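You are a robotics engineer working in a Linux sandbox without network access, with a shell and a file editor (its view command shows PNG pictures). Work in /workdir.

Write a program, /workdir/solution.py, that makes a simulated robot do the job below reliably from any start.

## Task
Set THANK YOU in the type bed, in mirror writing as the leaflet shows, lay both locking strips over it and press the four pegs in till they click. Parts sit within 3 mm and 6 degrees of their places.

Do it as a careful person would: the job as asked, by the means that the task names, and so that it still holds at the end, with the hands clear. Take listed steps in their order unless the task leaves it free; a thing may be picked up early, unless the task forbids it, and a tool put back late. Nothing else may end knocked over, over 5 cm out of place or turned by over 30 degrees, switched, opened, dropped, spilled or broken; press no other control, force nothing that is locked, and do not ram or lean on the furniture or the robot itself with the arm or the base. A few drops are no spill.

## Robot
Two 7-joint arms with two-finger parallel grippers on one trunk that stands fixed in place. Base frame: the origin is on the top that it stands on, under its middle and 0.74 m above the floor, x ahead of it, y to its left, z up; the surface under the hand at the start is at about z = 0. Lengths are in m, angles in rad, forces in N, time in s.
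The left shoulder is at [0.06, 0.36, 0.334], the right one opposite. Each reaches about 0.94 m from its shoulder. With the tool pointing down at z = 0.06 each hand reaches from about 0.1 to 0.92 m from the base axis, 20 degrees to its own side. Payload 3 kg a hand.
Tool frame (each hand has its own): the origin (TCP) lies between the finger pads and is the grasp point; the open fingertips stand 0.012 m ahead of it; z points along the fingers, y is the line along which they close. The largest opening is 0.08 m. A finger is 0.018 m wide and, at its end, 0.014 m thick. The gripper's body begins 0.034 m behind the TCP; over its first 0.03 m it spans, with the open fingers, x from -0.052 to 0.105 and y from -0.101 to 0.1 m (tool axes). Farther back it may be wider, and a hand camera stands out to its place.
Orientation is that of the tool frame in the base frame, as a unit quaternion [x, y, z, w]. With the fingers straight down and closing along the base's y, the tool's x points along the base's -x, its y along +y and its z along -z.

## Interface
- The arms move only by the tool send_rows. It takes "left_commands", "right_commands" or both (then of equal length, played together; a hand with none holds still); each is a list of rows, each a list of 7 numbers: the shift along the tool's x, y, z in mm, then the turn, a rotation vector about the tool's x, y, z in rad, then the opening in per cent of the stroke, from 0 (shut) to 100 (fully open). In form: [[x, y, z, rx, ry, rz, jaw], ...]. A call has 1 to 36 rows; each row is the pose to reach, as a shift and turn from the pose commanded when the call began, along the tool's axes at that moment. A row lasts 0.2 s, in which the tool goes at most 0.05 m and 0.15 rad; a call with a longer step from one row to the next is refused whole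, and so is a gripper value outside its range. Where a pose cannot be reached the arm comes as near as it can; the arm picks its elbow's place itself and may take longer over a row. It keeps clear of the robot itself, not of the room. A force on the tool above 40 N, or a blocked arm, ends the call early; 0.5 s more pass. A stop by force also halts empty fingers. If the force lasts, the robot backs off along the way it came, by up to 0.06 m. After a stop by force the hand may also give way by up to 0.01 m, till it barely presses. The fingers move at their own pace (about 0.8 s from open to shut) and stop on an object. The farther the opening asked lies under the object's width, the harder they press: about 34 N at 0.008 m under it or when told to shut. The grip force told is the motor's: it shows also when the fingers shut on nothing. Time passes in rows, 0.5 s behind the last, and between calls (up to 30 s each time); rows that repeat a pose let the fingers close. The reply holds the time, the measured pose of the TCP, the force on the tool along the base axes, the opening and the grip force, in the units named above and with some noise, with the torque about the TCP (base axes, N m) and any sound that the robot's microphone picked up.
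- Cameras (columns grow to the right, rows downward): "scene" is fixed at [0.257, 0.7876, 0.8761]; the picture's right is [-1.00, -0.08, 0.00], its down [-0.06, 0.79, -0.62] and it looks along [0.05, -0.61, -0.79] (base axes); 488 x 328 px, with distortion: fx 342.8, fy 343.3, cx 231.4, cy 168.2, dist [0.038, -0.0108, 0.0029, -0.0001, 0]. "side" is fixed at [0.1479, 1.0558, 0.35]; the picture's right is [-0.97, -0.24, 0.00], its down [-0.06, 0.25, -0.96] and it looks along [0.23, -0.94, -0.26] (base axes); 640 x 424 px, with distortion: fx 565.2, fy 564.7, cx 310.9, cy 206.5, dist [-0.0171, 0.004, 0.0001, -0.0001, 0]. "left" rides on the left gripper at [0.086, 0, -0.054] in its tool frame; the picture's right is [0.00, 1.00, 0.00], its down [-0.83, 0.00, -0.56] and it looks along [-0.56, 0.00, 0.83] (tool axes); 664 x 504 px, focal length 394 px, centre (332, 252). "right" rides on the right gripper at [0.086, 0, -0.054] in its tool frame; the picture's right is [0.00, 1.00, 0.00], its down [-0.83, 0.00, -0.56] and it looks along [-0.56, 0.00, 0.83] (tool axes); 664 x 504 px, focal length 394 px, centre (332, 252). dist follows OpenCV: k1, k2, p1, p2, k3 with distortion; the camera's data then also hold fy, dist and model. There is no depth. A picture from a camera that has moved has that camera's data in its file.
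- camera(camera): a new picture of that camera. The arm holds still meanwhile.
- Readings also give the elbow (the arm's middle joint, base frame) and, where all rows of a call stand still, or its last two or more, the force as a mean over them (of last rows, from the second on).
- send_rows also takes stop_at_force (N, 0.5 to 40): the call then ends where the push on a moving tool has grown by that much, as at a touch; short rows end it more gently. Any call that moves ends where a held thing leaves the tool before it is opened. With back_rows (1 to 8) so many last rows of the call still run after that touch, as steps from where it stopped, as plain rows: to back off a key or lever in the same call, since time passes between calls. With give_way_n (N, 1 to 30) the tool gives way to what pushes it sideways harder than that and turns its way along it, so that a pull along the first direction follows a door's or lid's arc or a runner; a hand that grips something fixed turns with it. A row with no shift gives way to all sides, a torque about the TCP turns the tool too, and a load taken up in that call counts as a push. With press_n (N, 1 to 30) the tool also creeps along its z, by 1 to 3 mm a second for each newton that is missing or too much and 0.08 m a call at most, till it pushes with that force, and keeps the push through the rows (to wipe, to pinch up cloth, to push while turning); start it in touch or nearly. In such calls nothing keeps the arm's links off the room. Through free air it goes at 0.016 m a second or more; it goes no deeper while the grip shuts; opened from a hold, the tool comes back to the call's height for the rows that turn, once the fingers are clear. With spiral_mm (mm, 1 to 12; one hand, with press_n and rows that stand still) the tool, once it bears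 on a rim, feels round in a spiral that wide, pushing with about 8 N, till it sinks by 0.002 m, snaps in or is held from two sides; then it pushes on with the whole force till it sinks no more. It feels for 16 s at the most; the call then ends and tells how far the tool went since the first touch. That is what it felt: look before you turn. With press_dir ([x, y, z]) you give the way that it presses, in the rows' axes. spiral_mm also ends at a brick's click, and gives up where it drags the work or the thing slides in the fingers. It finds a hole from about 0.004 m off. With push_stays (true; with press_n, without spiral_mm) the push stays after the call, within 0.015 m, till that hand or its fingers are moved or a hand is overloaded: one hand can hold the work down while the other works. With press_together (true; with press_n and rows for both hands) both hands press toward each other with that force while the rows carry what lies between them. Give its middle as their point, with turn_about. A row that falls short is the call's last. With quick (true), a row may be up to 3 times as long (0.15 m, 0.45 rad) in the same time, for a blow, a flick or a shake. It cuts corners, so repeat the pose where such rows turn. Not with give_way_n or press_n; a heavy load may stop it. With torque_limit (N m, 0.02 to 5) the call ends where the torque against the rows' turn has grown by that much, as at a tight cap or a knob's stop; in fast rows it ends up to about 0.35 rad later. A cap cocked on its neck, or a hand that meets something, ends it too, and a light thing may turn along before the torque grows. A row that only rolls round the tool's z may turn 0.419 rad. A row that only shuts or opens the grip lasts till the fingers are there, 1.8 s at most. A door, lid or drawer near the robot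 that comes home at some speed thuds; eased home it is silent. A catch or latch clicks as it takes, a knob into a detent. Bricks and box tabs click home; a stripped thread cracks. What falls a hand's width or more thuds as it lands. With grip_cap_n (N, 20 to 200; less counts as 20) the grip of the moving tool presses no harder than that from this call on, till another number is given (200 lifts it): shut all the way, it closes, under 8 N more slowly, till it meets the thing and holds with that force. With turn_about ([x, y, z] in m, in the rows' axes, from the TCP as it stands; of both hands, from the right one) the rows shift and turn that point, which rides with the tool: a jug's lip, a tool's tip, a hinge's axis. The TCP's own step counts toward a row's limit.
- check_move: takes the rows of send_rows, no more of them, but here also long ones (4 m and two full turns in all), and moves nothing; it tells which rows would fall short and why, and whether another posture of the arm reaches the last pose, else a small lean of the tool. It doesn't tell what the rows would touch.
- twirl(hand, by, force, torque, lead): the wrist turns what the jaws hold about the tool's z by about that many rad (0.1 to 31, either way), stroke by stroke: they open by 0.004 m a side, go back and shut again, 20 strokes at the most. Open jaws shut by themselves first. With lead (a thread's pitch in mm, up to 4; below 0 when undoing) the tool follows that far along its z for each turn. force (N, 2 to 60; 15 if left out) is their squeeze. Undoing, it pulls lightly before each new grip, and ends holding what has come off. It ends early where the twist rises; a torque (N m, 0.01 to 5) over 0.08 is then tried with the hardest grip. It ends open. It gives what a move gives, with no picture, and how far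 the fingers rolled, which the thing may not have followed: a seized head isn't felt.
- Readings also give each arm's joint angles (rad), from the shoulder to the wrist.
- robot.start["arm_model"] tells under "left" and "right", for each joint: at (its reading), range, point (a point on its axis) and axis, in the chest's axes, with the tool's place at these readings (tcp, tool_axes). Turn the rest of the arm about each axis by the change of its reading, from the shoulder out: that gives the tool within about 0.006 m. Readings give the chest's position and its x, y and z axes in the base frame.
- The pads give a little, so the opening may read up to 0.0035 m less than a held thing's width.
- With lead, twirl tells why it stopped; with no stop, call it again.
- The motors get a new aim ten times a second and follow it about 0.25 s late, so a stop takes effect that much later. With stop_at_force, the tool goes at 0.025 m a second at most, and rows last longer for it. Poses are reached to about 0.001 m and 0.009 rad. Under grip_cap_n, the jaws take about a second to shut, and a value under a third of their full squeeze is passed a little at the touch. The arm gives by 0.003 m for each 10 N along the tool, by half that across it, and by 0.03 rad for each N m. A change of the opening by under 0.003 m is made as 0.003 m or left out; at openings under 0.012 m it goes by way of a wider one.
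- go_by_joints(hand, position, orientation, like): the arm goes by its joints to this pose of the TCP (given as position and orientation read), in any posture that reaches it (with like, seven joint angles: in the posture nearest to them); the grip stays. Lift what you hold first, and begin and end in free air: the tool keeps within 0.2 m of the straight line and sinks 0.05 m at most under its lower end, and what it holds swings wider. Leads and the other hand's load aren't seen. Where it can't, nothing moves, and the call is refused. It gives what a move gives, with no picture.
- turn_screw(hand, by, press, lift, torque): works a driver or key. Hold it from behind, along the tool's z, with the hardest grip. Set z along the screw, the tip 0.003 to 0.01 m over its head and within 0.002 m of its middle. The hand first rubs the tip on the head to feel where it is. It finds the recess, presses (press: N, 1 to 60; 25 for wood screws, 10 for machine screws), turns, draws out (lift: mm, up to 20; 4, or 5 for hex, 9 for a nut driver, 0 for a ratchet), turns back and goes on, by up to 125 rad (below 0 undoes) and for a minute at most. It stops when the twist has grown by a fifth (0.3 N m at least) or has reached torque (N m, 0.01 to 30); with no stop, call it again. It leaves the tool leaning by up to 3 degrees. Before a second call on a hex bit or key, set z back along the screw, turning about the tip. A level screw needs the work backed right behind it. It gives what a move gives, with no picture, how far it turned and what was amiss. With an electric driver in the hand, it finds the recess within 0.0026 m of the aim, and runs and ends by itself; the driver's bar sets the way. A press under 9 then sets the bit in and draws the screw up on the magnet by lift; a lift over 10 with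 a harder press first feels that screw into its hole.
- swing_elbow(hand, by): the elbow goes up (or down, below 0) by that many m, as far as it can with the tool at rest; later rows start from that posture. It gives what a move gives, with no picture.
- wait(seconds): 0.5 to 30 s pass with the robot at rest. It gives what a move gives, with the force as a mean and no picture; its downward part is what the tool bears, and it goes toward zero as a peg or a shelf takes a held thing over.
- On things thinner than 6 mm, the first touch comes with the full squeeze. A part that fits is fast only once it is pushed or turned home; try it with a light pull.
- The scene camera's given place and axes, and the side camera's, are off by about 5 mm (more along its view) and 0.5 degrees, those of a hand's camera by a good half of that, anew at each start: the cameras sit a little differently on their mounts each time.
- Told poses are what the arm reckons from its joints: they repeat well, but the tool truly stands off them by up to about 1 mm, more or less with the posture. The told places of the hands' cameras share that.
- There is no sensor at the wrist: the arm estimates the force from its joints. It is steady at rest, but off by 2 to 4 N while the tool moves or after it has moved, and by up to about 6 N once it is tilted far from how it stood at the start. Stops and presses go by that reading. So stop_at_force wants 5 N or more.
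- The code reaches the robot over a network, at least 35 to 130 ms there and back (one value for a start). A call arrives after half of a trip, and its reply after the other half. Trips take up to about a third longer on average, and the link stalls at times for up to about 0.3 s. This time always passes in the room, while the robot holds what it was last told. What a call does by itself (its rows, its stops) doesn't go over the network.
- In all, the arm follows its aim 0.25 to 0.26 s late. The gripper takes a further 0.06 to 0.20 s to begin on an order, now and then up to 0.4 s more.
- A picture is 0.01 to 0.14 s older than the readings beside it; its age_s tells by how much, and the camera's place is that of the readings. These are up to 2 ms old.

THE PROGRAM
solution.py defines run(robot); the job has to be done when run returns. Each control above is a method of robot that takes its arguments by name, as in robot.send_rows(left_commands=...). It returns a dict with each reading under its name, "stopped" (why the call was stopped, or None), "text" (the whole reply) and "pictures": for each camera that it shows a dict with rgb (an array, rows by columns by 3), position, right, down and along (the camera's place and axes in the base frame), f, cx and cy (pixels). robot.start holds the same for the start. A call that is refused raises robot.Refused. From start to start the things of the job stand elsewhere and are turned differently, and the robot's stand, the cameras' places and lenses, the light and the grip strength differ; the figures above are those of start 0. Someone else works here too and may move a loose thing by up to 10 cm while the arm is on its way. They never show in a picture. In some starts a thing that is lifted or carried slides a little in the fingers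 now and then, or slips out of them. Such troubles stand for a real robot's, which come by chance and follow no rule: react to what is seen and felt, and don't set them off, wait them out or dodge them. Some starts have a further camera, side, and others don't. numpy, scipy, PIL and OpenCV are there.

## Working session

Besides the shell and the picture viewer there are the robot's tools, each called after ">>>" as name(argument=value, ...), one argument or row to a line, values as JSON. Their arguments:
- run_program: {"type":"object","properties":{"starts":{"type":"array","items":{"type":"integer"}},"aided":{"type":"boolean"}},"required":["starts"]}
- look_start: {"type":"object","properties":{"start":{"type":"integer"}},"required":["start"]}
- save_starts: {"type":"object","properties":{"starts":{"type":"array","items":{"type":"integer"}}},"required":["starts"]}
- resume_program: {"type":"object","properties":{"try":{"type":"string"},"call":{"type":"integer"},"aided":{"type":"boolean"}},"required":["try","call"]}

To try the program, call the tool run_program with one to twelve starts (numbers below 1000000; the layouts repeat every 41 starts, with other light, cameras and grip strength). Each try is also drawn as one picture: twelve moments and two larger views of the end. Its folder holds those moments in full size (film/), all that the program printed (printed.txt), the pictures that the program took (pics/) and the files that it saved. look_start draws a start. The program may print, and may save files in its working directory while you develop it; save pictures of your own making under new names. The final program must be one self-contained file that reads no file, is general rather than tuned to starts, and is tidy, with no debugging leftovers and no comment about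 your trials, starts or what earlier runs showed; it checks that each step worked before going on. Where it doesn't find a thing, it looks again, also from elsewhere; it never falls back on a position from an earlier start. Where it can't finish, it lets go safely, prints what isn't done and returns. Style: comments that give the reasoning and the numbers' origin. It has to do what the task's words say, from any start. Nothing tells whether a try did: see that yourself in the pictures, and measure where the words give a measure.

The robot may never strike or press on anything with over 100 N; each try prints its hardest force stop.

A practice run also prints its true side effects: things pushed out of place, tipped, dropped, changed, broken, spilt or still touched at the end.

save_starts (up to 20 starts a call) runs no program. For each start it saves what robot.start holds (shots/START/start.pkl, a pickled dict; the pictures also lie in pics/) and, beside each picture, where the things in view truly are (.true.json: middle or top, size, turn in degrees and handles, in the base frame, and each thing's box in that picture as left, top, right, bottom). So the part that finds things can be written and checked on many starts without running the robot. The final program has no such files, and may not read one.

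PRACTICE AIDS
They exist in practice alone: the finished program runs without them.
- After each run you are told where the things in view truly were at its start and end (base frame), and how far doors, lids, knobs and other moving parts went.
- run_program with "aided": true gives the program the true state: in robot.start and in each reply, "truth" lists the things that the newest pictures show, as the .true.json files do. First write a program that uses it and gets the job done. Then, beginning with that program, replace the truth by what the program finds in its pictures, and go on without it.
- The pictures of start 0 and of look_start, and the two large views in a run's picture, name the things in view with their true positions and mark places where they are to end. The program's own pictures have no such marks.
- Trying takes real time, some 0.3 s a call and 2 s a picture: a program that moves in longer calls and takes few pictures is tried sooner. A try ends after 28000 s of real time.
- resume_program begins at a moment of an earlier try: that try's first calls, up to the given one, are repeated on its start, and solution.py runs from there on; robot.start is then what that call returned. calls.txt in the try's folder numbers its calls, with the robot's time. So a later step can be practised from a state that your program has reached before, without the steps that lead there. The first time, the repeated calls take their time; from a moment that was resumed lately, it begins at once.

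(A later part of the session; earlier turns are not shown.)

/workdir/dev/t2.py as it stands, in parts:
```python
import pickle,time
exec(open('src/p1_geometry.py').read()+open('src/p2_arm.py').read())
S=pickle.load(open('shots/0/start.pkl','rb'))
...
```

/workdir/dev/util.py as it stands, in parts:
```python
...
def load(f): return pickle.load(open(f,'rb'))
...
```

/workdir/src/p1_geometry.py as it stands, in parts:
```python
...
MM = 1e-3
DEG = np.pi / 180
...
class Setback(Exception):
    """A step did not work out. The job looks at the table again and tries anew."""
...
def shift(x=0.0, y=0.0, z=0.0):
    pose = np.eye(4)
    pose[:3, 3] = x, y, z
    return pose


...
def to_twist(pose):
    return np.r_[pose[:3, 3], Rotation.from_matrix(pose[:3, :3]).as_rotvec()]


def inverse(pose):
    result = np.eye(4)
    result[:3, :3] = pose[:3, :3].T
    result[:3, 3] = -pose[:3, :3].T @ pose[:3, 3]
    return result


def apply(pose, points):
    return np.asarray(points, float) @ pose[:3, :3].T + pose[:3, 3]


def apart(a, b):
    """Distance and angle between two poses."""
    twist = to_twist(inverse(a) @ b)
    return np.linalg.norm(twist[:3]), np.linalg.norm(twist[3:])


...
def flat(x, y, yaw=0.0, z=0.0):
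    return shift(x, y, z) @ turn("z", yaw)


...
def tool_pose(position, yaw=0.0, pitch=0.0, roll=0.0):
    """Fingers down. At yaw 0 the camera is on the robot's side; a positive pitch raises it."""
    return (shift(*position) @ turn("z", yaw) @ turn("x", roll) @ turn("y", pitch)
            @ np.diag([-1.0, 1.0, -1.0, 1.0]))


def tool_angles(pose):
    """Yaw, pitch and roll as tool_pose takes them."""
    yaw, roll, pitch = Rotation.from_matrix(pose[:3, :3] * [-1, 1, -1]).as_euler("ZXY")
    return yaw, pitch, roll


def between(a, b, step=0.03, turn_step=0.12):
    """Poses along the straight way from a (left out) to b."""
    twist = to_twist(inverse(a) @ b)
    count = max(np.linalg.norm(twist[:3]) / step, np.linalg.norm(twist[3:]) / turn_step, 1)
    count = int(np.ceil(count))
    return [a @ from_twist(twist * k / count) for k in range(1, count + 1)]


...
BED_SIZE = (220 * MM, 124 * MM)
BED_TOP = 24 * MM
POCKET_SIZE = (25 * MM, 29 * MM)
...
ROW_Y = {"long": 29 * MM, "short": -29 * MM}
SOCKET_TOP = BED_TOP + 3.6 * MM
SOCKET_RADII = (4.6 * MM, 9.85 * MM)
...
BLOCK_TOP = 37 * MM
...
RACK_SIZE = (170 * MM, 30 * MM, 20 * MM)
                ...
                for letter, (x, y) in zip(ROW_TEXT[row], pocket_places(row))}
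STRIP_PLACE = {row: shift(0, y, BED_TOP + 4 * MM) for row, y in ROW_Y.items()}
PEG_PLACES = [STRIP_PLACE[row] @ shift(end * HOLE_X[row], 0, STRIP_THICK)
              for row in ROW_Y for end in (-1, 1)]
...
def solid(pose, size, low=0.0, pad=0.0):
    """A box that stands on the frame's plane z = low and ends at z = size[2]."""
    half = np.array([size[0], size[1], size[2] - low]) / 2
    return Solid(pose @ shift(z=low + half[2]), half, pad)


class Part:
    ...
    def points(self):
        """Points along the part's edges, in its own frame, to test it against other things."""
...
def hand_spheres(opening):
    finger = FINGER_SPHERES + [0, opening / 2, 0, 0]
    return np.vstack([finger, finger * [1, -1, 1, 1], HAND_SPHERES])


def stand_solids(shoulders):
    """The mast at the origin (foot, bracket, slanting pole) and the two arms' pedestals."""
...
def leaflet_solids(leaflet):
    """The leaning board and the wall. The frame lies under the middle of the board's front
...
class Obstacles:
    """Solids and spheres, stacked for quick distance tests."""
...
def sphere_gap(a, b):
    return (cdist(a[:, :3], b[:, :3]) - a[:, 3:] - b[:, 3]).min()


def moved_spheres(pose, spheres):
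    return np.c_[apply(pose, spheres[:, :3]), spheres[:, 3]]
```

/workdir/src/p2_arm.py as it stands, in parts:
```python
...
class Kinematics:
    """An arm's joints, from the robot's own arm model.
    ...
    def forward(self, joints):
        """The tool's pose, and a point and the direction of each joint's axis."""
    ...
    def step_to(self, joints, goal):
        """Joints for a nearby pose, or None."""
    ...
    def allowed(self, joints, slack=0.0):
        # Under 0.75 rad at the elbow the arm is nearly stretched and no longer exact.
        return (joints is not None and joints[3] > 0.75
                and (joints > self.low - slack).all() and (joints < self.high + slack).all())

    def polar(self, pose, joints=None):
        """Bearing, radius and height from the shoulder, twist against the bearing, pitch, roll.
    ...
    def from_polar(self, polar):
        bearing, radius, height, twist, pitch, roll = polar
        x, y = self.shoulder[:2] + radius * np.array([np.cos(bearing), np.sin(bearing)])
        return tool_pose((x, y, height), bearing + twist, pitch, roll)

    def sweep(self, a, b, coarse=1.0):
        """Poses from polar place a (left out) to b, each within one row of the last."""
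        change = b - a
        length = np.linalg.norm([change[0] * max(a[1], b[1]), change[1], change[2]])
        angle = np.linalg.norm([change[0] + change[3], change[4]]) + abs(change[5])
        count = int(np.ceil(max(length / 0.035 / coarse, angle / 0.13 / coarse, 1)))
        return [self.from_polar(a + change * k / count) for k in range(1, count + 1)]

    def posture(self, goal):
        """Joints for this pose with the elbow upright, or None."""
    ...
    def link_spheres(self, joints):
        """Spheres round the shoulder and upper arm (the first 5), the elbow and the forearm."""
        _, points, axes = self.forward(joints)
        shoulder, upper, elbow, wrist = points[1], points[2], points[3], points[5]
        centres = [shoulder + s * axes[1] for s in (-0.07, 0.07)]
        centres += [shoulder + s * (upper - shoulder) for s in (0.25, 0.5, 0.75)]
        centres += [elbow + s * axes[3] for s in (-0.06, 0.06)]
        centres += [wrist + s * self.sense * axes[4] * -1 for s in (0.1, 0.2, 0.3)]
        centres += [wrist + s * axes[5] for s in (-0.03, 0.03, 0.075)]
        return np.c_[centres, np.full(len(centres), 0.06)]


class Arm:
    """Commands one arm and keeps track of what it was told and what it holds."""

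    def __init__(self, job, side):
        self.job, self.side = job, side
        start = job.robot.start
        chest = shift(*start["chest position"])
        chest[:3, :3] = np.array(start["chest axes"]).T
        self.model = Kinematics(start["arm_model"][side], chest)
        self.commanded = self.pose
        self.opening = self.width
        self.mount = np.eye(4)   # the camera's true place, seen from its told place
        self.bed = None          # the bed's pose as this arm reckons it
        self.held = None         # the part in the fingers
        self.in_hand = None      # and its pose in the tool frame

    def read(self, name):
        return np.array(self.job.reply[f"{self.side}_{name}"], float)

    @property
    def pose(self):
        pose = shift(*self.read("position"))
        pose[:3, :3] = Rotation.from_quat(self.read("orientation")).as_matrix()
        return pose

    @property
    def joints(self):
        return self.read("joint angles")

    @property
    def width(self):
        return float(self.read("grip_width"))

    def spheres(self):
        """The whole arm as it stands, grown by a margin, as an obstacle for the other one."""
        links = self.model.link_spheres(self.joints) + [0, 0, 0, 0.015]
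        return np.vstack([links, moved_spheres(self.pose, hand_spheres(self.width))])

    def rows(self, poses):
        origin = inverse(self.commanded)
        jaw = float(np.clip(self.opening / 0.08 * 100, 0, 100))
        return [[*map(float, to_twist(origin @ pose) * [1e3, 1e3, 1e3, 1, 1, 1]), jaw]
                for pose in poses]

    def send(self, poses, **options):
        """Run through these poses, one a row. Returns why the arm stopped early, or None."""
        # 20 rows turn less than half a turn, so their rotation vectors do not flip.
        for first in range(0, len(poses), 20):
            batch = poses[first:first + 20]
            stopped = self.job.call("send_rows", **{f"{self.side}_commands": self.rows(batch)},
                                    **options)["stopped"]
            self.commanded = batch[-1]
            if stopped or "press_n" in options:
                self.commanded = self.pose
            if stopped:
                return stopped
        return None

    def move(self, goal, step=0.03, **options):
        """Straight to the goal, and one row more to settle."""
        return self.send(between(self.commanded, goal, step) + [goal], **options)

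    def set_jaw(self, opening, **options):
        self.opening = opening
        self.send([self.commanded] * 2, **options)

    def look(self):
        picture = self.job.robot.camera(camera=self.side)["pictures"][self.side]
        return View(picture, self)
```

View /workdir/pics/m.png

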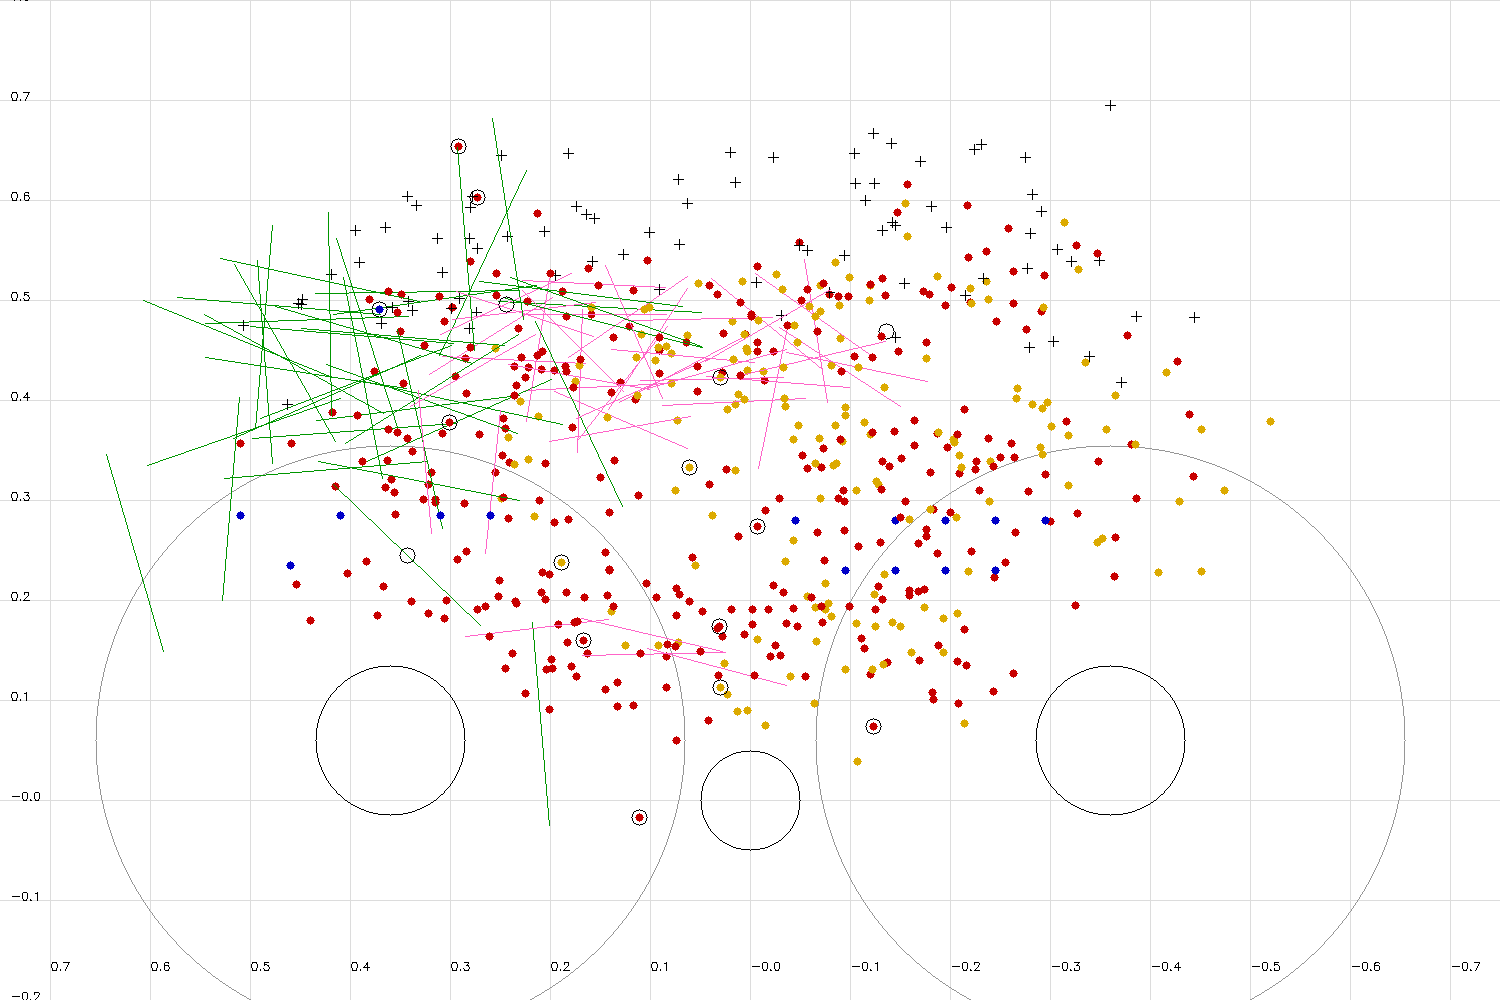

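```bash
cd /workdir && python - <<'E'
s=open('src/p1_geometry.py').read()
s=s.replace("BED_TOP = 24 * MM","BED_TOP = 22 * MM").replace("SOCKET_TOP = BED_TOP + 3.6 * MM","SOCKET_TOP = BED_TOP + 4 * MM")
s=s.replace("shift(0, y, BED_TOP + 4 * MM)","shift(0, y, SOCKET_TOP)")
s=s.replace('''def moved_spheres(pose, spheres):
    return np.c_[apply(pose, spheres[:, :3]), spheres[:, 3]]''','''def moved_spheres(pose, spheres):
    return np.c_[apply(pose, spheres[:, :3]), spheres[:, 3]]


def as_spheres(points, radius=0.0):
    return np.c_[points, np.full(len(points), radius)]


class Table:
    """What is known of the work place."""

    def __init__(self, stand):
        self.stand = stand
        self.bed = self.leaflet = self.rack = None
        self.parts = []

    def tall_solids(self):
        return self.stand + ([] if self.leaflet is None else leaflet_solids(self.leaflet))

    def solids(self, without=()):
        solids = self.tall_solids()
        if self.bed is not None:
            solids.append(solid(self.bed, (*BED_SIZE, BED_TOP)))
            solids += [solid(self.bed @ shift(*place[:2, 3]), (0.02, 0.02, SOCKET_TOP))
                       for place in PEG_PLACES]
        if self.rack is not None:
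            solids.append(solid(self.rack, RACK_SIZE, pad=MM))
        for part in self.parts:
            if part not in without:
                solids += part.solids()
        return solids''')
open('src/p1_geometry.py','w').write(s)
s=open('src/p2_arm.py').read()
s=s.replace("centres += [wrist + s * self.sense * axes[4] * -1 for s in (0.1, 0.2, 0.3)]","centres += [wrist - s * self.sense * axes[4] for s in (0.1, 0.2, 0.3)]")
s=s.replace("return np.c_[centres, np.full(len(centres), 0.06)]","return as_spheres(centres, 0.06)")
s=s[:s.index("class Arm:")]
s+='''class Arm:
    """Plans and commands the moves of one arm, and keeps track of what it holds."""

    def __init__(self, job, side):
        self.job, self.side = job, side
        start = job.robot.start
        chest = shift(*start["chest position"])
        chest[:3, :3] = np.array(start["chest axes"]).T
        self.model = Kinematics(start["arm_model"][side], chest)
        self.outward = 1 if side == "left" else -1   # the sign of y on its own side
        self.opening = self.width                    # as last asked for
        self.mount = np.eye(4)   # the camera's true place, seen from its told place
        self.bed = None          # the bed's pose as this arm reckons it
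        self.held = None         # the part in the fingers
        self.in_hand = None      # and its pose in the tool frame

    def read(self, name):
        return np.array(self.job.reply[f"{self.side}_{name}"], float)

    @property
    def other(self):
        return next(arm for arm in self.job.arms if arm is not self)

    @property
    def pose(self):
        pose = shift(*self.read("position"))
        pose[:3, :3] = Rotation.from_quat(self.read("orientation")).as_matrix()
        return pose

    @property
    def joints(self):
        return self.read("joint angles")

    @property
    def width(self):
        return float(self.read("grip_width"))

    # -- commands

    def send(self, poses, **options):
        """Run through these poses, one a row. Returns why the arm stopped early, or None.

        Rows count from the measured pose, so each call makes up for the lag of the last."""
        jaw = float(np.clip(self.opening / 0.08 * 100, 0, 100))
        # 20 rows turn less than half a turn, so their rotation vectors do not flip.
        for first in range(0, len(poses), 20):
            origin = inverse(self.pose)
            rows = [[*map(float, to_twist(origin @ pose) * [1e3, 1e3, 1e3, 1, 1, 1]), jaw]
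                    for pose in poses[first:first + 20]]
            reply = self.job.call("send_rows", **{f"{self.side}_commands": rows}, **options)
            if reply["stopped"]:
                return reply["stopped"]
        return None

    def move(self, goal, step=0.03, **options):
        """Straight to the goal, and one row more to settle."""
        return self.send(between(self.pose, goal, step) + [goal], **options)

    def settle(self, goal):
        """Friction in the joints leaves up to 1 mm; nudging halves that."""
        for _ in range(3):
            distance, angle = apart(self.pose, goal)
            if distance < 0.35 * MM and angle < 0.006:
                break
            self.move(goal)

    def set_jaw(self, opening):
        self.opening = opening
        self.send([self.pose] * 2)

    def look(self):
        picture = self.job.robot.camera(camera=self.side)["pictures"][self.side]
        return View(picture, self)

    # -- clearance

    def hand(self):
        """Spheres of the hand and its load, in the tool frame."""
        spheres = hand_spheres(self.width)
        if self.held is None:
            return spheres
        return np.vstack([spheres, as_spheres(apply(self.in_hand, self.held.points()))])

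    def spheres(self, pose=None, joints=None):
        """The whole arm, as it stands or as it would stand."""
        if pose is None:
            pose, joints = self.pose, self.joints
        return np.vstack([self.model.link_spheres(joints), moved_spheres(pose, self.hand())])

    def gap(self, obstacles, hand, pose, joints):
        """Clearance of hand and arm from the obstacles, and of the hand from its own arm."""
        links, hand = self.model.link_spheres(joints), moved_spheres(pose, hand)
        return min(obstacles.gap(np.vstack([hand, links[3:]])), sphere_gap(hand, links[:5]))

    def travel_obstacles(self, spheres=None):
        # Unseen or moved parts are allowed for by a slab over the whole table, a block high.
        slab = solid(np.eye(4), (4.0, 4.0, BLOCK_TOP), -1.0)
        return Obstacles(self.job.table.solids(without=[self.held, self.other.held]) + [slab],
                         spheres)

    # -- routes

    def route(self, goal, obstacles):
        """Poses and joints of a free way to the goal, or None."""
        model, hand = self.model, self.hand()
        final = model.posture(goal)
        if final is None:
            return None
        ends = [(pose[:3, 3], self.gap(obstacles, hand, pose, joints))
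                for pose, joints in ((self.pose, self.joints), (goal, final))]

        def needed(pose):
            # Ends that are tight by themselves are left and reached at a widening gap.
            return min(12 * MM, *(gap - 1.5 * MM + 0.08 * np.linalg.norm(pose[:3, 3] - place)
                                  for place, gap in ends))

        def trace(places):
            joints, way = self.joints, []
            for a, b in zip(places, places[1:]):
                for pose in model.sweep(a, b):
                    joints = model.step_to(joints, pose)
                    if (not model.allowed(joints, slack=0.8 * model.MARGIN)
                            or self.gap(obstacles, hand, pose, joints) < needed(pose)):
                        return None
                    way.append((pose, joints))
            return way

        start, end = model.polar(self.pose, self.joints), model.polar(goal)
        ways = (trace([start, *stops, end]) for stops in detours(start, end))
        return next((way for way in ways if way), None)

    def travel(self, goal, keep_free=None, past_other=False):
        """Go to a pose in free air. The other arm makes room, also round the spheres of
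        keep_free, unless it has to stay: then the way leads past it."""
        self.right_elbow()
        other = self.other.spheres() + [0, 0, 0, 5 * MM]
        way = self.route(goal, self.travel_obstacles(other if past_other else None))
        if way is None:
            raise Setback(f"the {self.side} hand has no free way to {goal[:3, 3].round(2)}")
        if not past_other:
            swept = [self.spheres(*stop) for stop in way[::-2]]
            swept = np.vstack(swept + ([] if keep_free is None else [keep_free]))
            if sphere_gap(swept, other) < 0.04:
                self.other.park(swept)
        self.follow(way)

    def follow(self, way):
        poses = [pose for pose, _ in way]
        stopped = self.send(poses + poses[-1:])
        distance, angle = apart(self.pose, poses[-1])
        if stopped or distance > 6 * MM or angle > 0.04:
            raise Setback(f"the {self.side} hand did not get there: {stopped or 'it fell short'}")

    def park(self, keep_free=None):
        """Fold the arm up near its own shoulder, clear of the given spheres."""
        present = self.other.spheres()
        keep_free = present if keep_free is None else np.vstack([keep_free, present])
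        obstacles, hand = self.travel_obstacles(), self.hand()
        places = itertools.product(((0.33, 0.42), (0.3, 0.68)), (35, 0, 70, -30, 100, -55))
        for (radius, height), bearing in places:
            goal = self.model.from_polar([self.outward * bearing * DEG, radius, height, 0, 0, 0])
            joints = self.model.posture(goal)
            if (joints is None or self.gap(obstacles, hand, goal, joints) < 0.025
                    or sphere_gap(self.spheres(goal, joints), keep_free) < 0.04):
                continue
            way = self.route(goal, self.travel_obstacles(present + [0, 0, 0, 5 * MM]))
            if way:
                return self.follow(way)
        raise Setback(f"the {self.side} arm cannot make room")

    def right_elbow(self):
        """Moving to and fro swings the elbow sideways bit by bit; plans take it as upright."""
        pose, joints = self.pose, self.joints
        upright = self.model.posture(pose)
        if upright is None or pose[2, 3] < 0.07:
            return
        elbows = [self.model.forward(q)[1][3] for q in (joints, upright)]
        if np.linalg.norm(elbows[0] - elbows[1]) < 0.05:
            return
        obstacles, hand = self.travel_obstacles(self.other.spheres()), self.hand()
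        on_the_way = np.linspace(joints, upright, 9)
        if all(self.gap(obstacles, hand, self.model.forward(q)[0], q) > 0.02 for q in on_the_way):
            self.job.call("go_by_joints", hand=self.side, like=upright.tolist(),
                          position=self.read("position").tolist(),
                          orientation=self.read("orientation").tolist())


def detours(start, end):
    """Lists of polar places to pass on the way, the plainest first."""
    def at(place, height, radius=None):
        if radius is None:
            return np.r_[place[:2], height, place[3:]]
        return np.array([place[0], radius, height, place[3], 0.0, 0.0])

    yield []
    top = max(start[2], end[2])
    for height in (top, top + 0.05, top + 0.13, top + 0.25):
        yield [at(start, height), at(end, height)]
    for radius, height in ((0.4, 0.18), (0.35, 0.34), (0.5, 0.2), (0.45, 0.38), (0.32, 0.55)):
        middle = [at(start, height, radius), at(end, height, radius)]
        yield middle
        yield [at(start, start[2] + 0.06), *middle, at(end, end[2] + 0.06)]
    # Last, random places round the straight way; the seed only makes a plan repeatable.
    random = np.random.default_rng(0)
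    spread = np.array([0.25, 0.08, 0.12, 0.4, 0.2, 0.1])
    for _ in range(120):
        shares = np.sort(random.random(2))
        yield [start + share * (end - start) + spread * random.normal(size=6) + [0, 0, 0.1, 0, 0, 0]
               for share in shares]
'''
open('src/p2_arm.py','w').write(s)
E
python - <<'E'
import pickle,numpy as np
S=pickle.load(open('/workdir/shots/0/start.pkl','rb'))
print(S.keys()); print(S['pictures']['left'].keys()); print(S['arm_model']['left']['range'])
for s in range(41):
    S=pickle.load(open(f'/workdir/shots/{s}/start.pkl','rb'))
    print(s,S['left_position'],S['right_position'],S['chest position'],S['left_orientation'])
E
```

```text
dict_keys(['stopped', 'text', 'time_s', 'left_position', 'left_orientation', 'left_contact_force', 'left_ft_torque', 'left_grip_width', 'left_grasp_force', 'left_joint angles', 'left_elbow', 'right_position', 'right_orientation', 'right_contact_force', 'right_ft_torque', 'right_grip_width', 'right_grasp_force', 'right_joint angles', 'right_elbow', 'chest position', 'chest axes', 'pictures', 'arm_model'])
dict_keys(['position', 'right', 'down', 'along', 'f', 'cx', 'cy', 'age_s', 'rgb'])
[[-2.86234, 2.86234], [-1.72788, 1.72788], [-2.86234, 2.86234], [0.10472, 3.03687], [-2.86234, 2.86234], [-0.57596, 3.12414], [-3.64774, 2.07694]]
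0 [0.5016, 0.2901, 0.3495] [0.6059, -0.2827, 0.2944] [0.0002, -0.0, 0.3341] [0.0, 1.0, 0.0, 0.0]
1 [0.4953, 0.4483, 0.3027] [0.5172, -0.0066, 0.3062] [-0.0001, 0.0001, 0.3339] [0.0, 1.0, 0.0, 0.0]
2 [0.4989, 0.3414, 0.2638] [0.463, -0.1451, 0.2491] [-0.0, 0.0001, 0.3341] [0.001, 1.0, 0.0, -0.001]
3 [0.5696, 0.3943, 0.3512] [0.4844, -0.0317, 0.2582] [-0.0001, -0.0001, 0.3338] [0.0, 1.0, 0.0, 0.001]
4 [0.5376, 0.3909, 0.2465] [0.517, -0.154, 0.2631] [0.0001, 0.0001, 0.3341] [0.0, 1.0, 0.0, -0.001]
5 [0.4879, 0.2734, 0.2947] [0.6425, -0.2757, 0.2617] [-0.0002, -0.0, 0.3339] [0.0, 1.0, 0.0, -0.001]
6 [0.6476, 0.0197, 0.3269] [0.4175, -0.3719, 0.3266] [-0.0001, 0.0001, 0.334] [0.0, 1.0, -0.001, 0.0]
7 [0.501, 0.4474, 0.2655] [0.5444, -0.0944, 0.3506] [-0.0, -0.0, 0.3339] [0.0, 1.0, 0.0, 0.0]
8 [0.5927, 0.2794, 0.3304] [0.505, -0.2158, 0.2649] [0.0, 0.0, 0.334] [0.0, 1.0, 0.0, 0.0]
9 [0.5101, 0.0908, 0.3471] [0.4529, -0.2795, 0.3157] [-0.0002, -0.0002, 0.3342] [0.001, 1.0, 0.0, 0.0]
10 [0.5256, 0.4185, 0.2896] [0.6169, -0.1246, 0.2666] [-0.0002, 0.0, 0.3339] [0.0, 1.0, 0.0, 0.0]
11 [0.5934, 0.174, 0.259] [0.5382, -0.3218, 0.301] [0.0003, 0.0001, 0.334] [0.0, 1.0, 0.0, 0.0]
12 [0.4769, 0.369, 0.3476] [0.6421, -0.0232, 0.3426] [-0.0001, 0.0002, 0.334] [0.0, 1.0, 0.0, 0.0]
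13 [0.6201, 0.0719, 0.3084] [0.5391, -0.3495, 0.2714] [-0.0001, 0.0001, 0.3339] [0.0, 1.0, 0.0, 0.0]
14 [0.5272, 0.3072, 0.2825] [0.6661, -0.1234, 0.3153] [-0.0, 0.0, 0.3339] [0.004, 1.0, 0.002, 0.001]
15 [0.5517, 0.2725, 0.3205] [0.6506, -0.2245, 0.2567] [0.0, 0.0, 0.334] [0.0, 1.0, 0.0, -0.002]
16 [0.4927, 0.3577, 0.2662] [0.6465, -0.104, 0.2933] [0.0, -0.0002, 0.3341] [0.0, 1.0, 0.0, 0.0]
17 [0.4715, 0.2809, 0.3468] [0.6387, -0.1702, 0.3269] [0.0001, -0.0001, 0.3341] [0.0, 1.0, 0.0, 0.0]
18 [0.4897, 0.3371, 0.2797] [0.6166, -0.1052, 0.324] [0.0, 0.0002, 0.3341] [0.001, 1.0, 0.0, 0.0]
19 [0.3959, 0.4625, 0.2998] [0.5969, 0.0625, 0.3104] [-0.0, -0.0, 0.3339] [0.0, 1.0, 0.0, 0.0]
20 [0.564, 0.243, 0.3482] [0.5698, -0.1324, 0.2532] [0.0003, 0.0001, 0.3339] [0.0, 1.0, 0.0, 0.0]
21 [0.555, -0.0498, 0.28] [0.4821, -0.4442, 0.2961] [-0.0001, -0.0001, 0.334] [0.0, 1.0, 0.0, 0.0]
22 [0.5725, 0.365, 0.2831] [0.5498, -0.0578, 0.3159] [0.0, 0.0, 0.3341] [0.0, 1.0, 0.0, 0.0]
23 [0.5945, 0.3338, 0.2512] [0.6556, -0.2317, 0.3031] [-0.0, -0.0001, 0.3339] [0.0, 1.0, 0.0, 0.0]
24 [0.6444, 0.2483, 0.3128] [0.5747, -0.1456, 0.2444] [-0.0002, 0.0001, 0.3342] [0.0, 1.0, 0.0, 0.0]
25 [0.586, 0.1639, 0.2628] [0.5507, -0.3072, 0.2735] [-0.0002, 0.0001, 0.334] [0.0, 1.0, 0.0, 0.0]
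26 [0.5682, 0.2055, 0.3042] [0.5665, -0.2808, 0.2493] [0.0001, -0.0003, 0.3342] [0.0, 1.0, 0.0, 0.0]
27 [0.5617, 0.3127, 0.3118] [0.5881, -0.2913, 0.3039] [-0.0004, -0.0, 0.3339] [0.0, 1.0, 0.0, 0.0]
28 [0.525, 0.1944, 0.2799] [0.573, -0.1964, 0.3046] [0.0001, -0.0, 0.334] [0.0, 1.0, 0.0, 0.0]
29 [0.6032, 0.3425, 0.2953] [0.6565, -0.1418, 0.2858] [-0.0001, -0.0, 0.3337] [0.0, 1.0, 0.0, 0.0]
30 [0.6037, 0.2776, 0.3499] [0.5774, -0.1422, 0.341] [-0.0, -0.0, 0.3339] [0.0, 1.0, 0.0, 0.0]
31 [0.5671, 0.1006, 0.2659] [0.4433, -0.3393, 0.338] [-0.0, 0.0001, 0.3339] [0.0, 1.0, 0.0, 0.0]
32 [0.5555, 0.0703, 0.3342] [0.4836, -0.3862, 0.2925] [0.0001, 0.0001, 0.3341] [0.001, 1.0, 0.0, 0.002]
33 [0.5613, 0.2803, 0.2742] [0.5935, -0.181, 0.2832] [0.0001, -0.0001, 0.3341] [0.001, 1.0, 0.0, 0.0]
34 [0.5817, 0.1554, 0.3381] [0.5314, -0.2777, 0.2588] [0.0, 0.0001, 0.3341] [0.0, 1.0, 0.0, 0.0]
35 [0.6468, 0.1818, 0.2665] [0.5213, -0.2336, 0.3034] [0.0002, -0.0001, 0.3341] [0.001, 1.0, 0.0, 0.0]
36 [0.497, 0.4517, 0.259] [0.5076, -0.0797, 0.2448] [0.0, -0.0001, 0.3339] [0.0, 1.0, 0.0, 0.0]
37 [0.5451, 0.1265, 0.2668] [0.4581, -0.3034, 0.2744] [0.0, 0.0, 0.3341] [0.0, 1.0, 0.0, 0.001]
38 [0.539, 0.1578, 0.3082] [0.6941, -0.3602, 0.3076] [0.0002, 0.0, 0.3341] [0.0, 1.0, 0.0, 0.0]
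39 [0.4746, 0.5061, 0.2779] [0.6173, 0.0145, 0.3188] [0.0001, -0.0002, 0.3339] [0.001, 1.0, 0.0, 0.0]
40 [0.4912, 0.2982, 0.2931] [0.5994, -0.1154, 0.2609] [-0.0001, 0.0002, 0.334] [-0.001, 1.0, 0.0, 0.0]
```

```bash
cd /workdir && python - <<'E'
import pickle,numpy as np,glob
from scipy.spatial.transform import Rotation as Rot
np.set_printoptions(precision=5,suppress=True,linewidth=150)
def rel(P,S,h):
    R=Rot.from_quat(S[h+'_orientation']).as_matrix(); C=np.array([P['right'],P['down'],P['along']]).T
    return np.r_[R.T@(np.array(P['position'])-S[h+'_position'])*1000,(R.T@C)[:,2],(R.T@C)[:,0]]
for s in range(6):
    S=pickle.load(open(f'shots/{s}/start.pkl','rb'))
    for h in('left','right'): print(s,h,rel(S['pictures'][h],S,h))
print({k:v for k,v in S['pictures']['left'].items() if k!='rgb'})
for f in sorted(glob.glob('runs/007_start0/v*.pkl'))[::2]:
    P=pickle.load(open(f,'rb')); print(P['cam'],rel(P,P['read'],P['cam']))
E
```

```text
0 left [ 85.8      0.5    -55.      -0.563    0.0007   0.8265   0.0005   1.      -0.0004]
0 right [ 86.9     -0.3    -54.3     -0.5633   0.0007   0.8263   0.0011   1.       0.    ]
1 left [ 86.1     -0.4    -54.7     -0.5621   0.0014   0.8271   0.001    1.      -0.001 ]
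1 right [ 85.4     -0.3    -54.2     -0.5628   0.0014   0.8266   0.0009   1.      -0.0011]
2 left [ 85.51046   0.02909 -55.02909  -0.56375  -0.00007   0.82597   0.0004    1.        0.0005 ]
2 right [ 87.1      0.5    -54.1     -0.5635   0.0001   0.8262  -0.0001   1.      -0.0002]
3 left [ 86.79003  -0.5     -55.07369  -0.56135  -0.0006    0.82762  -0.0002    1.        0.0006 ]
3 right [ 85.20043   0.1296  -53.8      -0.5623   -0.00068   0.8269    0.0007    1.        0.0013 ]
4 left [ 86.11043   0.7     -55.12789  -0.56295  -0.0011    0.82658  -0.0006    1.        0.001  ]
4 right [ 87.      -0.8    -54.2     -0.5625  -0.0005   0.8268  -0.0004   1.       0.0004]
5 left [ 86.00983  -0.3     -54.82809  -0.56255  -0.0004    0.82678   0.0006    1.        0.0009 ]
5 right [ 86.3      0.6    -54.5     -0.5618  -0.0005   0.8273   0.0006   1.       0.0011]
{'position': array([0.402 , 0.2731, 0.3497]), 'right': array([-0.0006,  1.    , -0.0009]), 'down': array([0.8279, 0.0011, 0.5609]), 'along': array([ 0.5609, -0.0004, -0.8279]), 'f': 393.7, 'cx': 332.0, 'cy': 252.0, 'age_s': 0.027}
left [ 86.48509   0.71129 -54.91706  -0.56416  -0.0003    0.82567   0.00067   1.        0.00082]
left [ 86.82464   0.45241 -54.54985  -0.56294   0.00161   0.8265    0.00138   1.       -0.00105]
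left [ 86.92943   0.21892 -54.67582  -0.56116   0.00277   0.82769   0.002     1.       -0.00204]
left [ 85.87344   0.63994 -55.01457  -0.56378   0.00048   0.82592   0.00013   1.00001  -0.00064]
left [ 86.17855  -0.01387 -55.11477  -0.56378   0.00064   0.82593   0.00098   0.99999  -0.00008]
left [ 86.04076   0.47143 -54.79148  -0.56398  -0.00009   0.82579   0.00182   1.00004   0.00127]
left [ 86.10325   0.52461 -54.96821  -0.56264   0.00111   0.82664   0.00087   0.99996  -0.00074]
left [ 86.48557   0.35637 -55.03352  -0.56301   0.00129   0.82646   0.00163   1.       -0.00045]
left [ 86.68614   0.51842 -54.70351  -0.56261   0.00126   0.82678   0.00229   0.99997   0.00002]
left [ 85.89415   0.37434 -55.07327  -0.56205   0.00183   0.82713   0.0022    1.00001  -0.0007 ]
left [ 85.68738   0.82383 -54.87454  -0.56265   0.00105   0.82662   0.0002    1.00001  -0.0013 ]
left [ 86.32598   0.7     -54.9684   -0.5629    0.0001    0.82653   0.00097   1.        0.00053]
left [ 86.21392   0.5     -54.80274  -0.56315   0.0007    0.82636   0.00122   1.       -0.00002]
right [ 86.41305  -0.07175 -53.57872  -0.56282  -0.00002   0.82651   0.00075   1.        0.00046]
right [ 86.62535   0.      -53.5677   -0.56374  -0.0005    0.82584  -0.00014   1.        0.00048]
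```

```bash
cd /workdir && cat > src/p3_vision.py <<'E'


# ---------------------------------------------------------------- pictures

class View:
    """A picture from a hand's camera."""

    def __init__(self, picture, arm):
        self.rgb = picture["rgb"]
        self.arm, self.tool, self.width = arm, arm.pose, arm.width
        self.focal = picture["f"]
        self.told = shift(*picture["position"])
        axes = np.array([picture["right"], picture["down"], picture["along"]]).T
        self.told[:3, :3] = Rotation.from_matrix(axes).as_matrix()
E
cat > src/p4_job.py <<'E'


# ---------------------------------------------------------------- the job

class Job:
    def __init__(self, robot):
        self.robot, self.reply = robot, robot.start
        self.arms = [Arm(self, side) for side in SIDES]
        self.table = Table(stand_solids([arm.model.shoulder for arm in self.arms]))

    def call(self, control, **arguments):
        self.reply = getattr(self.robot, control)(**arguments)
        return self.reply

    def draw_in(self):
        """Each hand goes up and toward its own shoulder: that is safe in an unknown room."""
        for arm in self.arms:
            start = arm.model.polar(arm.pose, arm.joints)
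            end = np.array([start[0], 0.34, 0.42, start[3], 0, 0])
            arm.follow([(pose, None) for pose in arm.model.sweep(start, end)])

    def look_at(self, point, distance, arms=None, pitches=(34, 15, 55, 0, 70), yaws=None):
        """A picture with this point near its middle. At a pitch of 34 degrees the camera looks
        straight down; the first pitch and yaw that give a free view are taken."""
        point = np.asarray(point, float)
        if arms is None:
            arms = sorted(self.arms, key=lambda arm: -arm.outward * point[1])
        tall = Obstacles(self.table.tall_solids())
        for pitch, arm in itertools.product(pitches, arms):
            obstacles, hand = arm.travel_obstacles(), arm.hand()
            x, y = point[:2] - arm.model.shoulder[:2]
            for yaw in yaws or np.arctan2(y, x) + DEG * np.array([0, 45, -45, 90, -90, 135, -135]):
                tool = tool_pose(point, yaw, pitch * DEG)
                # The point is aimed a little above the picture's middle, away from the fingers.
                ray = (tool @ CAMERA_IN_TOOL)[:3, :3] @ [0, -0.12, 0.993]
                tool[:3, 3] -= distance * ray + tool[:3, :3] @ CAMERA_IN_TOOL[:3, 3]
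                sight = as_spheres(point - np.arange(0.05, distance, 0.02)[:, None] * ray, 0.008)
                joints = arm.model.posture(tool)
                if (joints is None or arm.gap(obstacles, hand, tool, joints) < 0.012
                        or tall.gap(sight) < 0 or not arm.route(tool, obstacles)):
                    continue
                arm.travel(tool, keep_free=sight + [0, 0, 0, 0.04])
                return arm.look()
        return None
E
cat > dev/build.py <<'E'
import sys,glob
# build.py [tail ...]
src=''.join(open(f).read() for f in sorted(glob.glob('/workdir/src/p*.py')))
for t in sys.argv[1:]: src+='\n\n'+open(t).read()
open('/workdir/solution.py','w').write(src)
E
cat > dev/tail_save.py <<'E'
import pickle, time
_look = Arm.look
_count = [0]
TAG = ['']
def look(self):
    r = self.job.robot.camera(camera=self.side)
    P = dict(r["pictures"][self.side]); P['read'] = {k: v for k, v in self.job.reply.items() if k not in ('pictures', 'truth', 'text', 'arm_model')}
    P['truth'] = r.get('truth'); P['cam'] = self.side; P['tag'] = TAG[0]; P['mount'] = self.mount.copy()
    self.job.truth = r.get('truth')
    _count[0] += 1
    pickle.dump(P, open('v%03d.pkl' % _count[0], 'wb'))
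    return View(r["pictures"][self.side], self)
Arm.look = look
E
cat > dev/tail_collect.py <<'E'
def run(robot):
    job = Job(robot); known = {}
    def note(truth):
        for t in truth or []:
            known[(t['name'], tuple(t['centre']) if 'peg' in t['name'] else 0)] = t
            if t['name'] == 'leaflet':
                job.table.leaflet = flat(*t['centre'][:2], t['yaw'] * DEG) @ shift(y=-0.0965)
    job.draw_in()
    TAG[0] = 'first'
    job.look_at((0.42, 0.08, 0), 0.55, job.arms[:1], (10,), [0.0]); note(job.truth)
    TAG[0] = 'survey'
    for p in [(0.15, 0.15), (0.4, 0.15), (0.38, 0.47), (0.15, -0.15), (0.4, -0.15), (0.38, -0.45)]:
        t = time.time()
        v = job.look_at((*p, 0), 0.38); note(job.truth)
        print(p, v and (v.arm.side, np.degrees(tool_angles(v.tool)).round(), v.arm.joints), job.reply['time_s'], round(time.time() - t, 1))
    pickle.dump(known, open('known.pkl', 'wb'))
    rnd = np.random.default_rng(int(abs(robot.start['left_position'][0]) * 1e4))
    L = list(known.values()); pick = lambda w, n: [c[i] for c in [[t for t in L if w in t['name']]] for i in rnd.permutation(len(c))[:n]]
    for t in sorted(pick('block', 3) + pick('peg', 2) + pick('strip', 1), key=lambda t: t['centre'][1]):
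        TAG[0] = 'hover ' + t['name']
        done = False
        for arm in sorted(job.arms, key=lambda a: -a.outward * t['centre'][1]):
            for k in rnd.permutation(4 if 'block' in t['name'] else 2):
                yaw = t['yaw'] * DEG + (k * np.pi / 2 if 'block' in t['name'] else k * np.pi)
                goal = tool_pose((*t['centre'][:2], 0.08 if 'block' in t['name'] else 0.066), yaw)
                q = arm.model.posture(goal)
                if q is None or arm.gap(arm.travel_obstacles(), arm.hand(), goal, q) < 0.01: continue
                arm.opening = 0.08
                try:
                    arm.travel(goal)
                except Setback as e:
                    print('SETBACK', e); continue
                arm.look(); done = True; print(t['name'], arm.side, arm.joints, job.reply['time_s']); break
            if done: break
E
python dev/build.py dev/tail_save.py dev/tail_collect.py
```

```text
(no output)
```

>>> run_program(
  starts=[1,19],
  aided=true,
)

```text
start 1: the program ran to its end; ended at 74 s after 34 calls; force stops 0; side effects: none; picture: runs/009_start1/film.png
truly, at the start (base frame, m): letter t block middle [0.357, 0.51, 0.019], turned 55.0 degrees; letter h block middle [0.111, 0.145, 0.019], turned -180.0 degrees; letter a block middle [0.388, 0.418, 0.019], turned 142.0 degrees; letter n block middle [0.558, -0.049, 0.019], turned -138.0 degrees; letter k block middle [0.216, 0.454, 0.019], turned -12.0 degrees; long locking strip middle [0.494, 0.471, 0.004], turned 85.0 degrees; letter y block middle [0.331, 0.024, 0.019], turned -163.0 degrees; letter o block middle [0.34, 0.363, 0.019], turned 156.0 degrees; letter u block middle [0.194, -0.099, 0.019], turned 133.0 degrees; short locking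 strip middle [0.464, 0.259, 0.004], turned -58.0 degrees; locking peg middle [0.38, 0.073, 0.009], turned -140.0 degrees; locking peg middle [0.189, 0.139, 0.009], turned -129.0 degrees; locking peg middle [0.193, -0.174, 0.009], turned -130.0 degrees; locking peg middle [0.097, -0.064, 0.009], turned -177.0 degrees; leaflet middle [0.664, 0.2, 0.133], turned -90.0 degrees; letter e block middle [0.285, 0.51, 0.019], turned -75.0 degrees
truly, at the end (base frame, m): letter t block middle [0.357, 0.51, 0.019], turned 55.0 degrees; letter h block middle [0.111, 0.145, 0.019], turned -180.0 degrees; letter a block middle [0.388, 0.418, 0.019], turned 142.0 degrees; letter n block middle [0.558, -0.049, 0.019], turned -138.0 degrees; letter k block middle [0.216, 0.454, 0.019], turned -12.0 degrees; long locking strip middle [0.494, 0.471, 0.004], turned 85.0 degrees; letter y block middle [0.331, 0.024, 0.019], turned -163.0 degrees; letter o block middle [0.34, 0.363, 0.019], turned 156.0 degrees; letter u block middle [0.194, -0.099, 0.019], turned 133.0 degrees; short locking strip middle [0.464, 0.259, 0.004], turned -58.0 degrees; locking peg middle [0.38, 0.073, 0.009], turned -140.0 degrees; locking peg middle [0.189, 0.139, 0.009], turned -129.0 degrees; locking peg middle [0.193, -0.174, 0.009], turned -130.0 degrees; locking peg middle [0.097, -0.064, 0.009], turned -177.0 degrees; letter l block middle [0.28, -0.045, 0.019], turned -110.0 degrees; letter e block middle [0.285, 0.51, 0.019], turned -75.0 degrees
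(0.15, 0.15) ('left', array([-67.,  34.,  -0.]), array([ 1.03 , -0.276,  0.129,  2.459,  0.023,  1.552, -0.037])) 15.9 3.9
(0.4, 0.15) ('left', array([-31.,  34.,   0.]), array([ 0.742,  0.232, -0.204,  1.861,  0.031,  1.646, -0.026])) 18.9 2.6
(0.38, 0.47) ('left', array([19., 34., -0.]), array([ 0.244,  0.07 , -0.583,  2.087,  0.028,  1.592, -0.031])) 22.6 2.7
(0.15, -0.15) ('right', array([67., 34.,  0.]), array([ 0.29 , -0.401,  0.827,  2.449,  0.194,  1.574, -0.237])) 29.1 4.9
(0.4, -0.15) ('right', array([32., 34., -0.]), array([ 0.764,  0.239, -0.227,  1.855,  0.033,  1.649, -0.033])) 34.3 4.2
(0.38, -0.45) ('right', array([-16.,  34.,   0.]), array([ 0.3  ,  0.047, -0.583,  2.112,  0.019,  1.59 , -0.023])) 38.5 3.4
letter u block left [ 0.873  0.316  0.368  2.461 -0.288  0.394 -2.471] 46.9
letter l block right [ 1.016  0.122 -0.051  2.766  0.024  0.255 -0.281] 59.9
locking peg right [ 0.789  0.461  0.475  2.314 -0.485  0.454 -2.375] 66.6
letter a block left [ 0.058  0.026 -0.229  2.925  0.016  0.19  -0.853] 69.8
long locking strip left [ 0.271  0.319 -0.449  2.538  0.417  0.347  0.93 ] 74.2

start 19: the program crashed; ended at 7 s after 3 calls; force stops 1, the hardest at 71 N; side effects: none; picture: runs/009_start19/film.png
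truly, at the start (base frame, m): letter t block middle [0.654, 0.292, 0.019], turned -31.0 degrees; letter h block middle [0.074, -0.123, 0.019], turned -161.0 degrees; letter a block middle [0.603, 0.273, 0.019], turned 139.0 degrees; letter n block middle [0.16, 0.167, 0.019], turned 75.0 degrees; letter k block middle [0.378, 0.301, 0.019], turned -178.0 degrees; long locking strip middle [0.245, 0.343, 0.004], turned 46.0 degrees; letter y block middle [0.174, 0.031, 0.019], turned 144.0 degrees; letter o block middle [0.274, -0.007, 0.019], turned -107.0 degrees; letter u block middle [-0.017, 0.111, 0.019], turned 36.0 degrees; short locking strip middle [0.496, 0.244, 0.004], turned 115.0 degrees; locking peg middle [0.238, 0.189, 0.009], turned 126.0 degrees; locking peg middle [0.333, 0.061, 0.009], turned 91.0 degrees; locking peg middle [0.113, 0.03, 0.009], turned -44.0 degrees; locking peg middle [0.423, 0.03, 0.009], turned 2.0 degrees; letter e block middle [0.491, 0.371, 0.019], turned -120.0 degrees; leaflet middle [0.469, -0.136, 0.133], turned -131.0 degrees
truly, at the end (base frame, m): letter t block middle [0.654, 0.292, 0.019], turned -31.0 degrees; letter h block middle [0.074, -0.123, 0.019], turned -161.0 degrees; letter a block middle [0.603, 0.273, 0.019], turned 139.0 degrees; letter n block middle [0.16, 0.167, 0.019], turned 75.0 degrees; letter k block middle [0.378, 0.301, 0.019], turned -178.0 degrees; long locking strip middle [0.245, 0.343, 0.004], turned 46.0 degrees; letter y block middle [0.174, 0.031, 0.019], turned 144.0 degrees; letter o block middle [0.274, -0.007, 0.019], turned -107.0 degrees; letter u block middle [-0.017, 0.111, 0.019], turned 36.0 degrees; short locking strip middle [0.496, 0.244, 0.004], turned 115.0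 degrees; locking peg middle [0.238, 0.189, 0.009], turned 126.0 degrees; locking peg middle [0.333, 0.061, 0.009], turned 91.0 degrees; locking peg middle [0.113, 0.03, 0.009], turned -44.0 degrees; locking peg middle [0.423, 0.03, 0.009], turned 2.0 degrees; leaflet middle [0.469, -0.136, 0.133], turned -131.0 degrees; letter e block middle [0.491, 0.371, 0.019], turned -120.0 degrees
Traceback (most recent call last):
  File "solution.py", line 693, in run
    job.look_at((0.42, 0.08, 0), 0.55, job.arms[:1], (10,), [0.0]); note(job.truth)
    ~~~~~~~~~~~^^^^^^^^^^^^^^^^^^^^^^^^^^^^^^^^^^^^^^^^^^^^^^^^^^^
  File "solution.py", line 664, in look_at
    arm.travel(tool, keep_free=sight + [0, 0, 0, 0.04])
    ~~~~~~~~~~^^^^^^^^^^^^^^^^^^^^^^^^^^^^^^^^^^^^^^^^^
  File "solution.py", line 543, in travel
    self.other.park(swept)
    ~~~~~~~~~~~~~~~^^^^^^^
  File "solution.py", line 567, in park
    return self.follow(way)
           ~~~~~~~~~~~^^^^^
  File "solution.py", line 551, in follow
    raise Setback(f"the {self.side} hand did not get there: {stopped or 'it fell short'}")
<run_path>.Setback: the right hand did not get there: stopped in row 8 (right hand): the force on the tool passed its limit at 71 N (the readings are from after the stop); the commanded pose is now the measured one
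```

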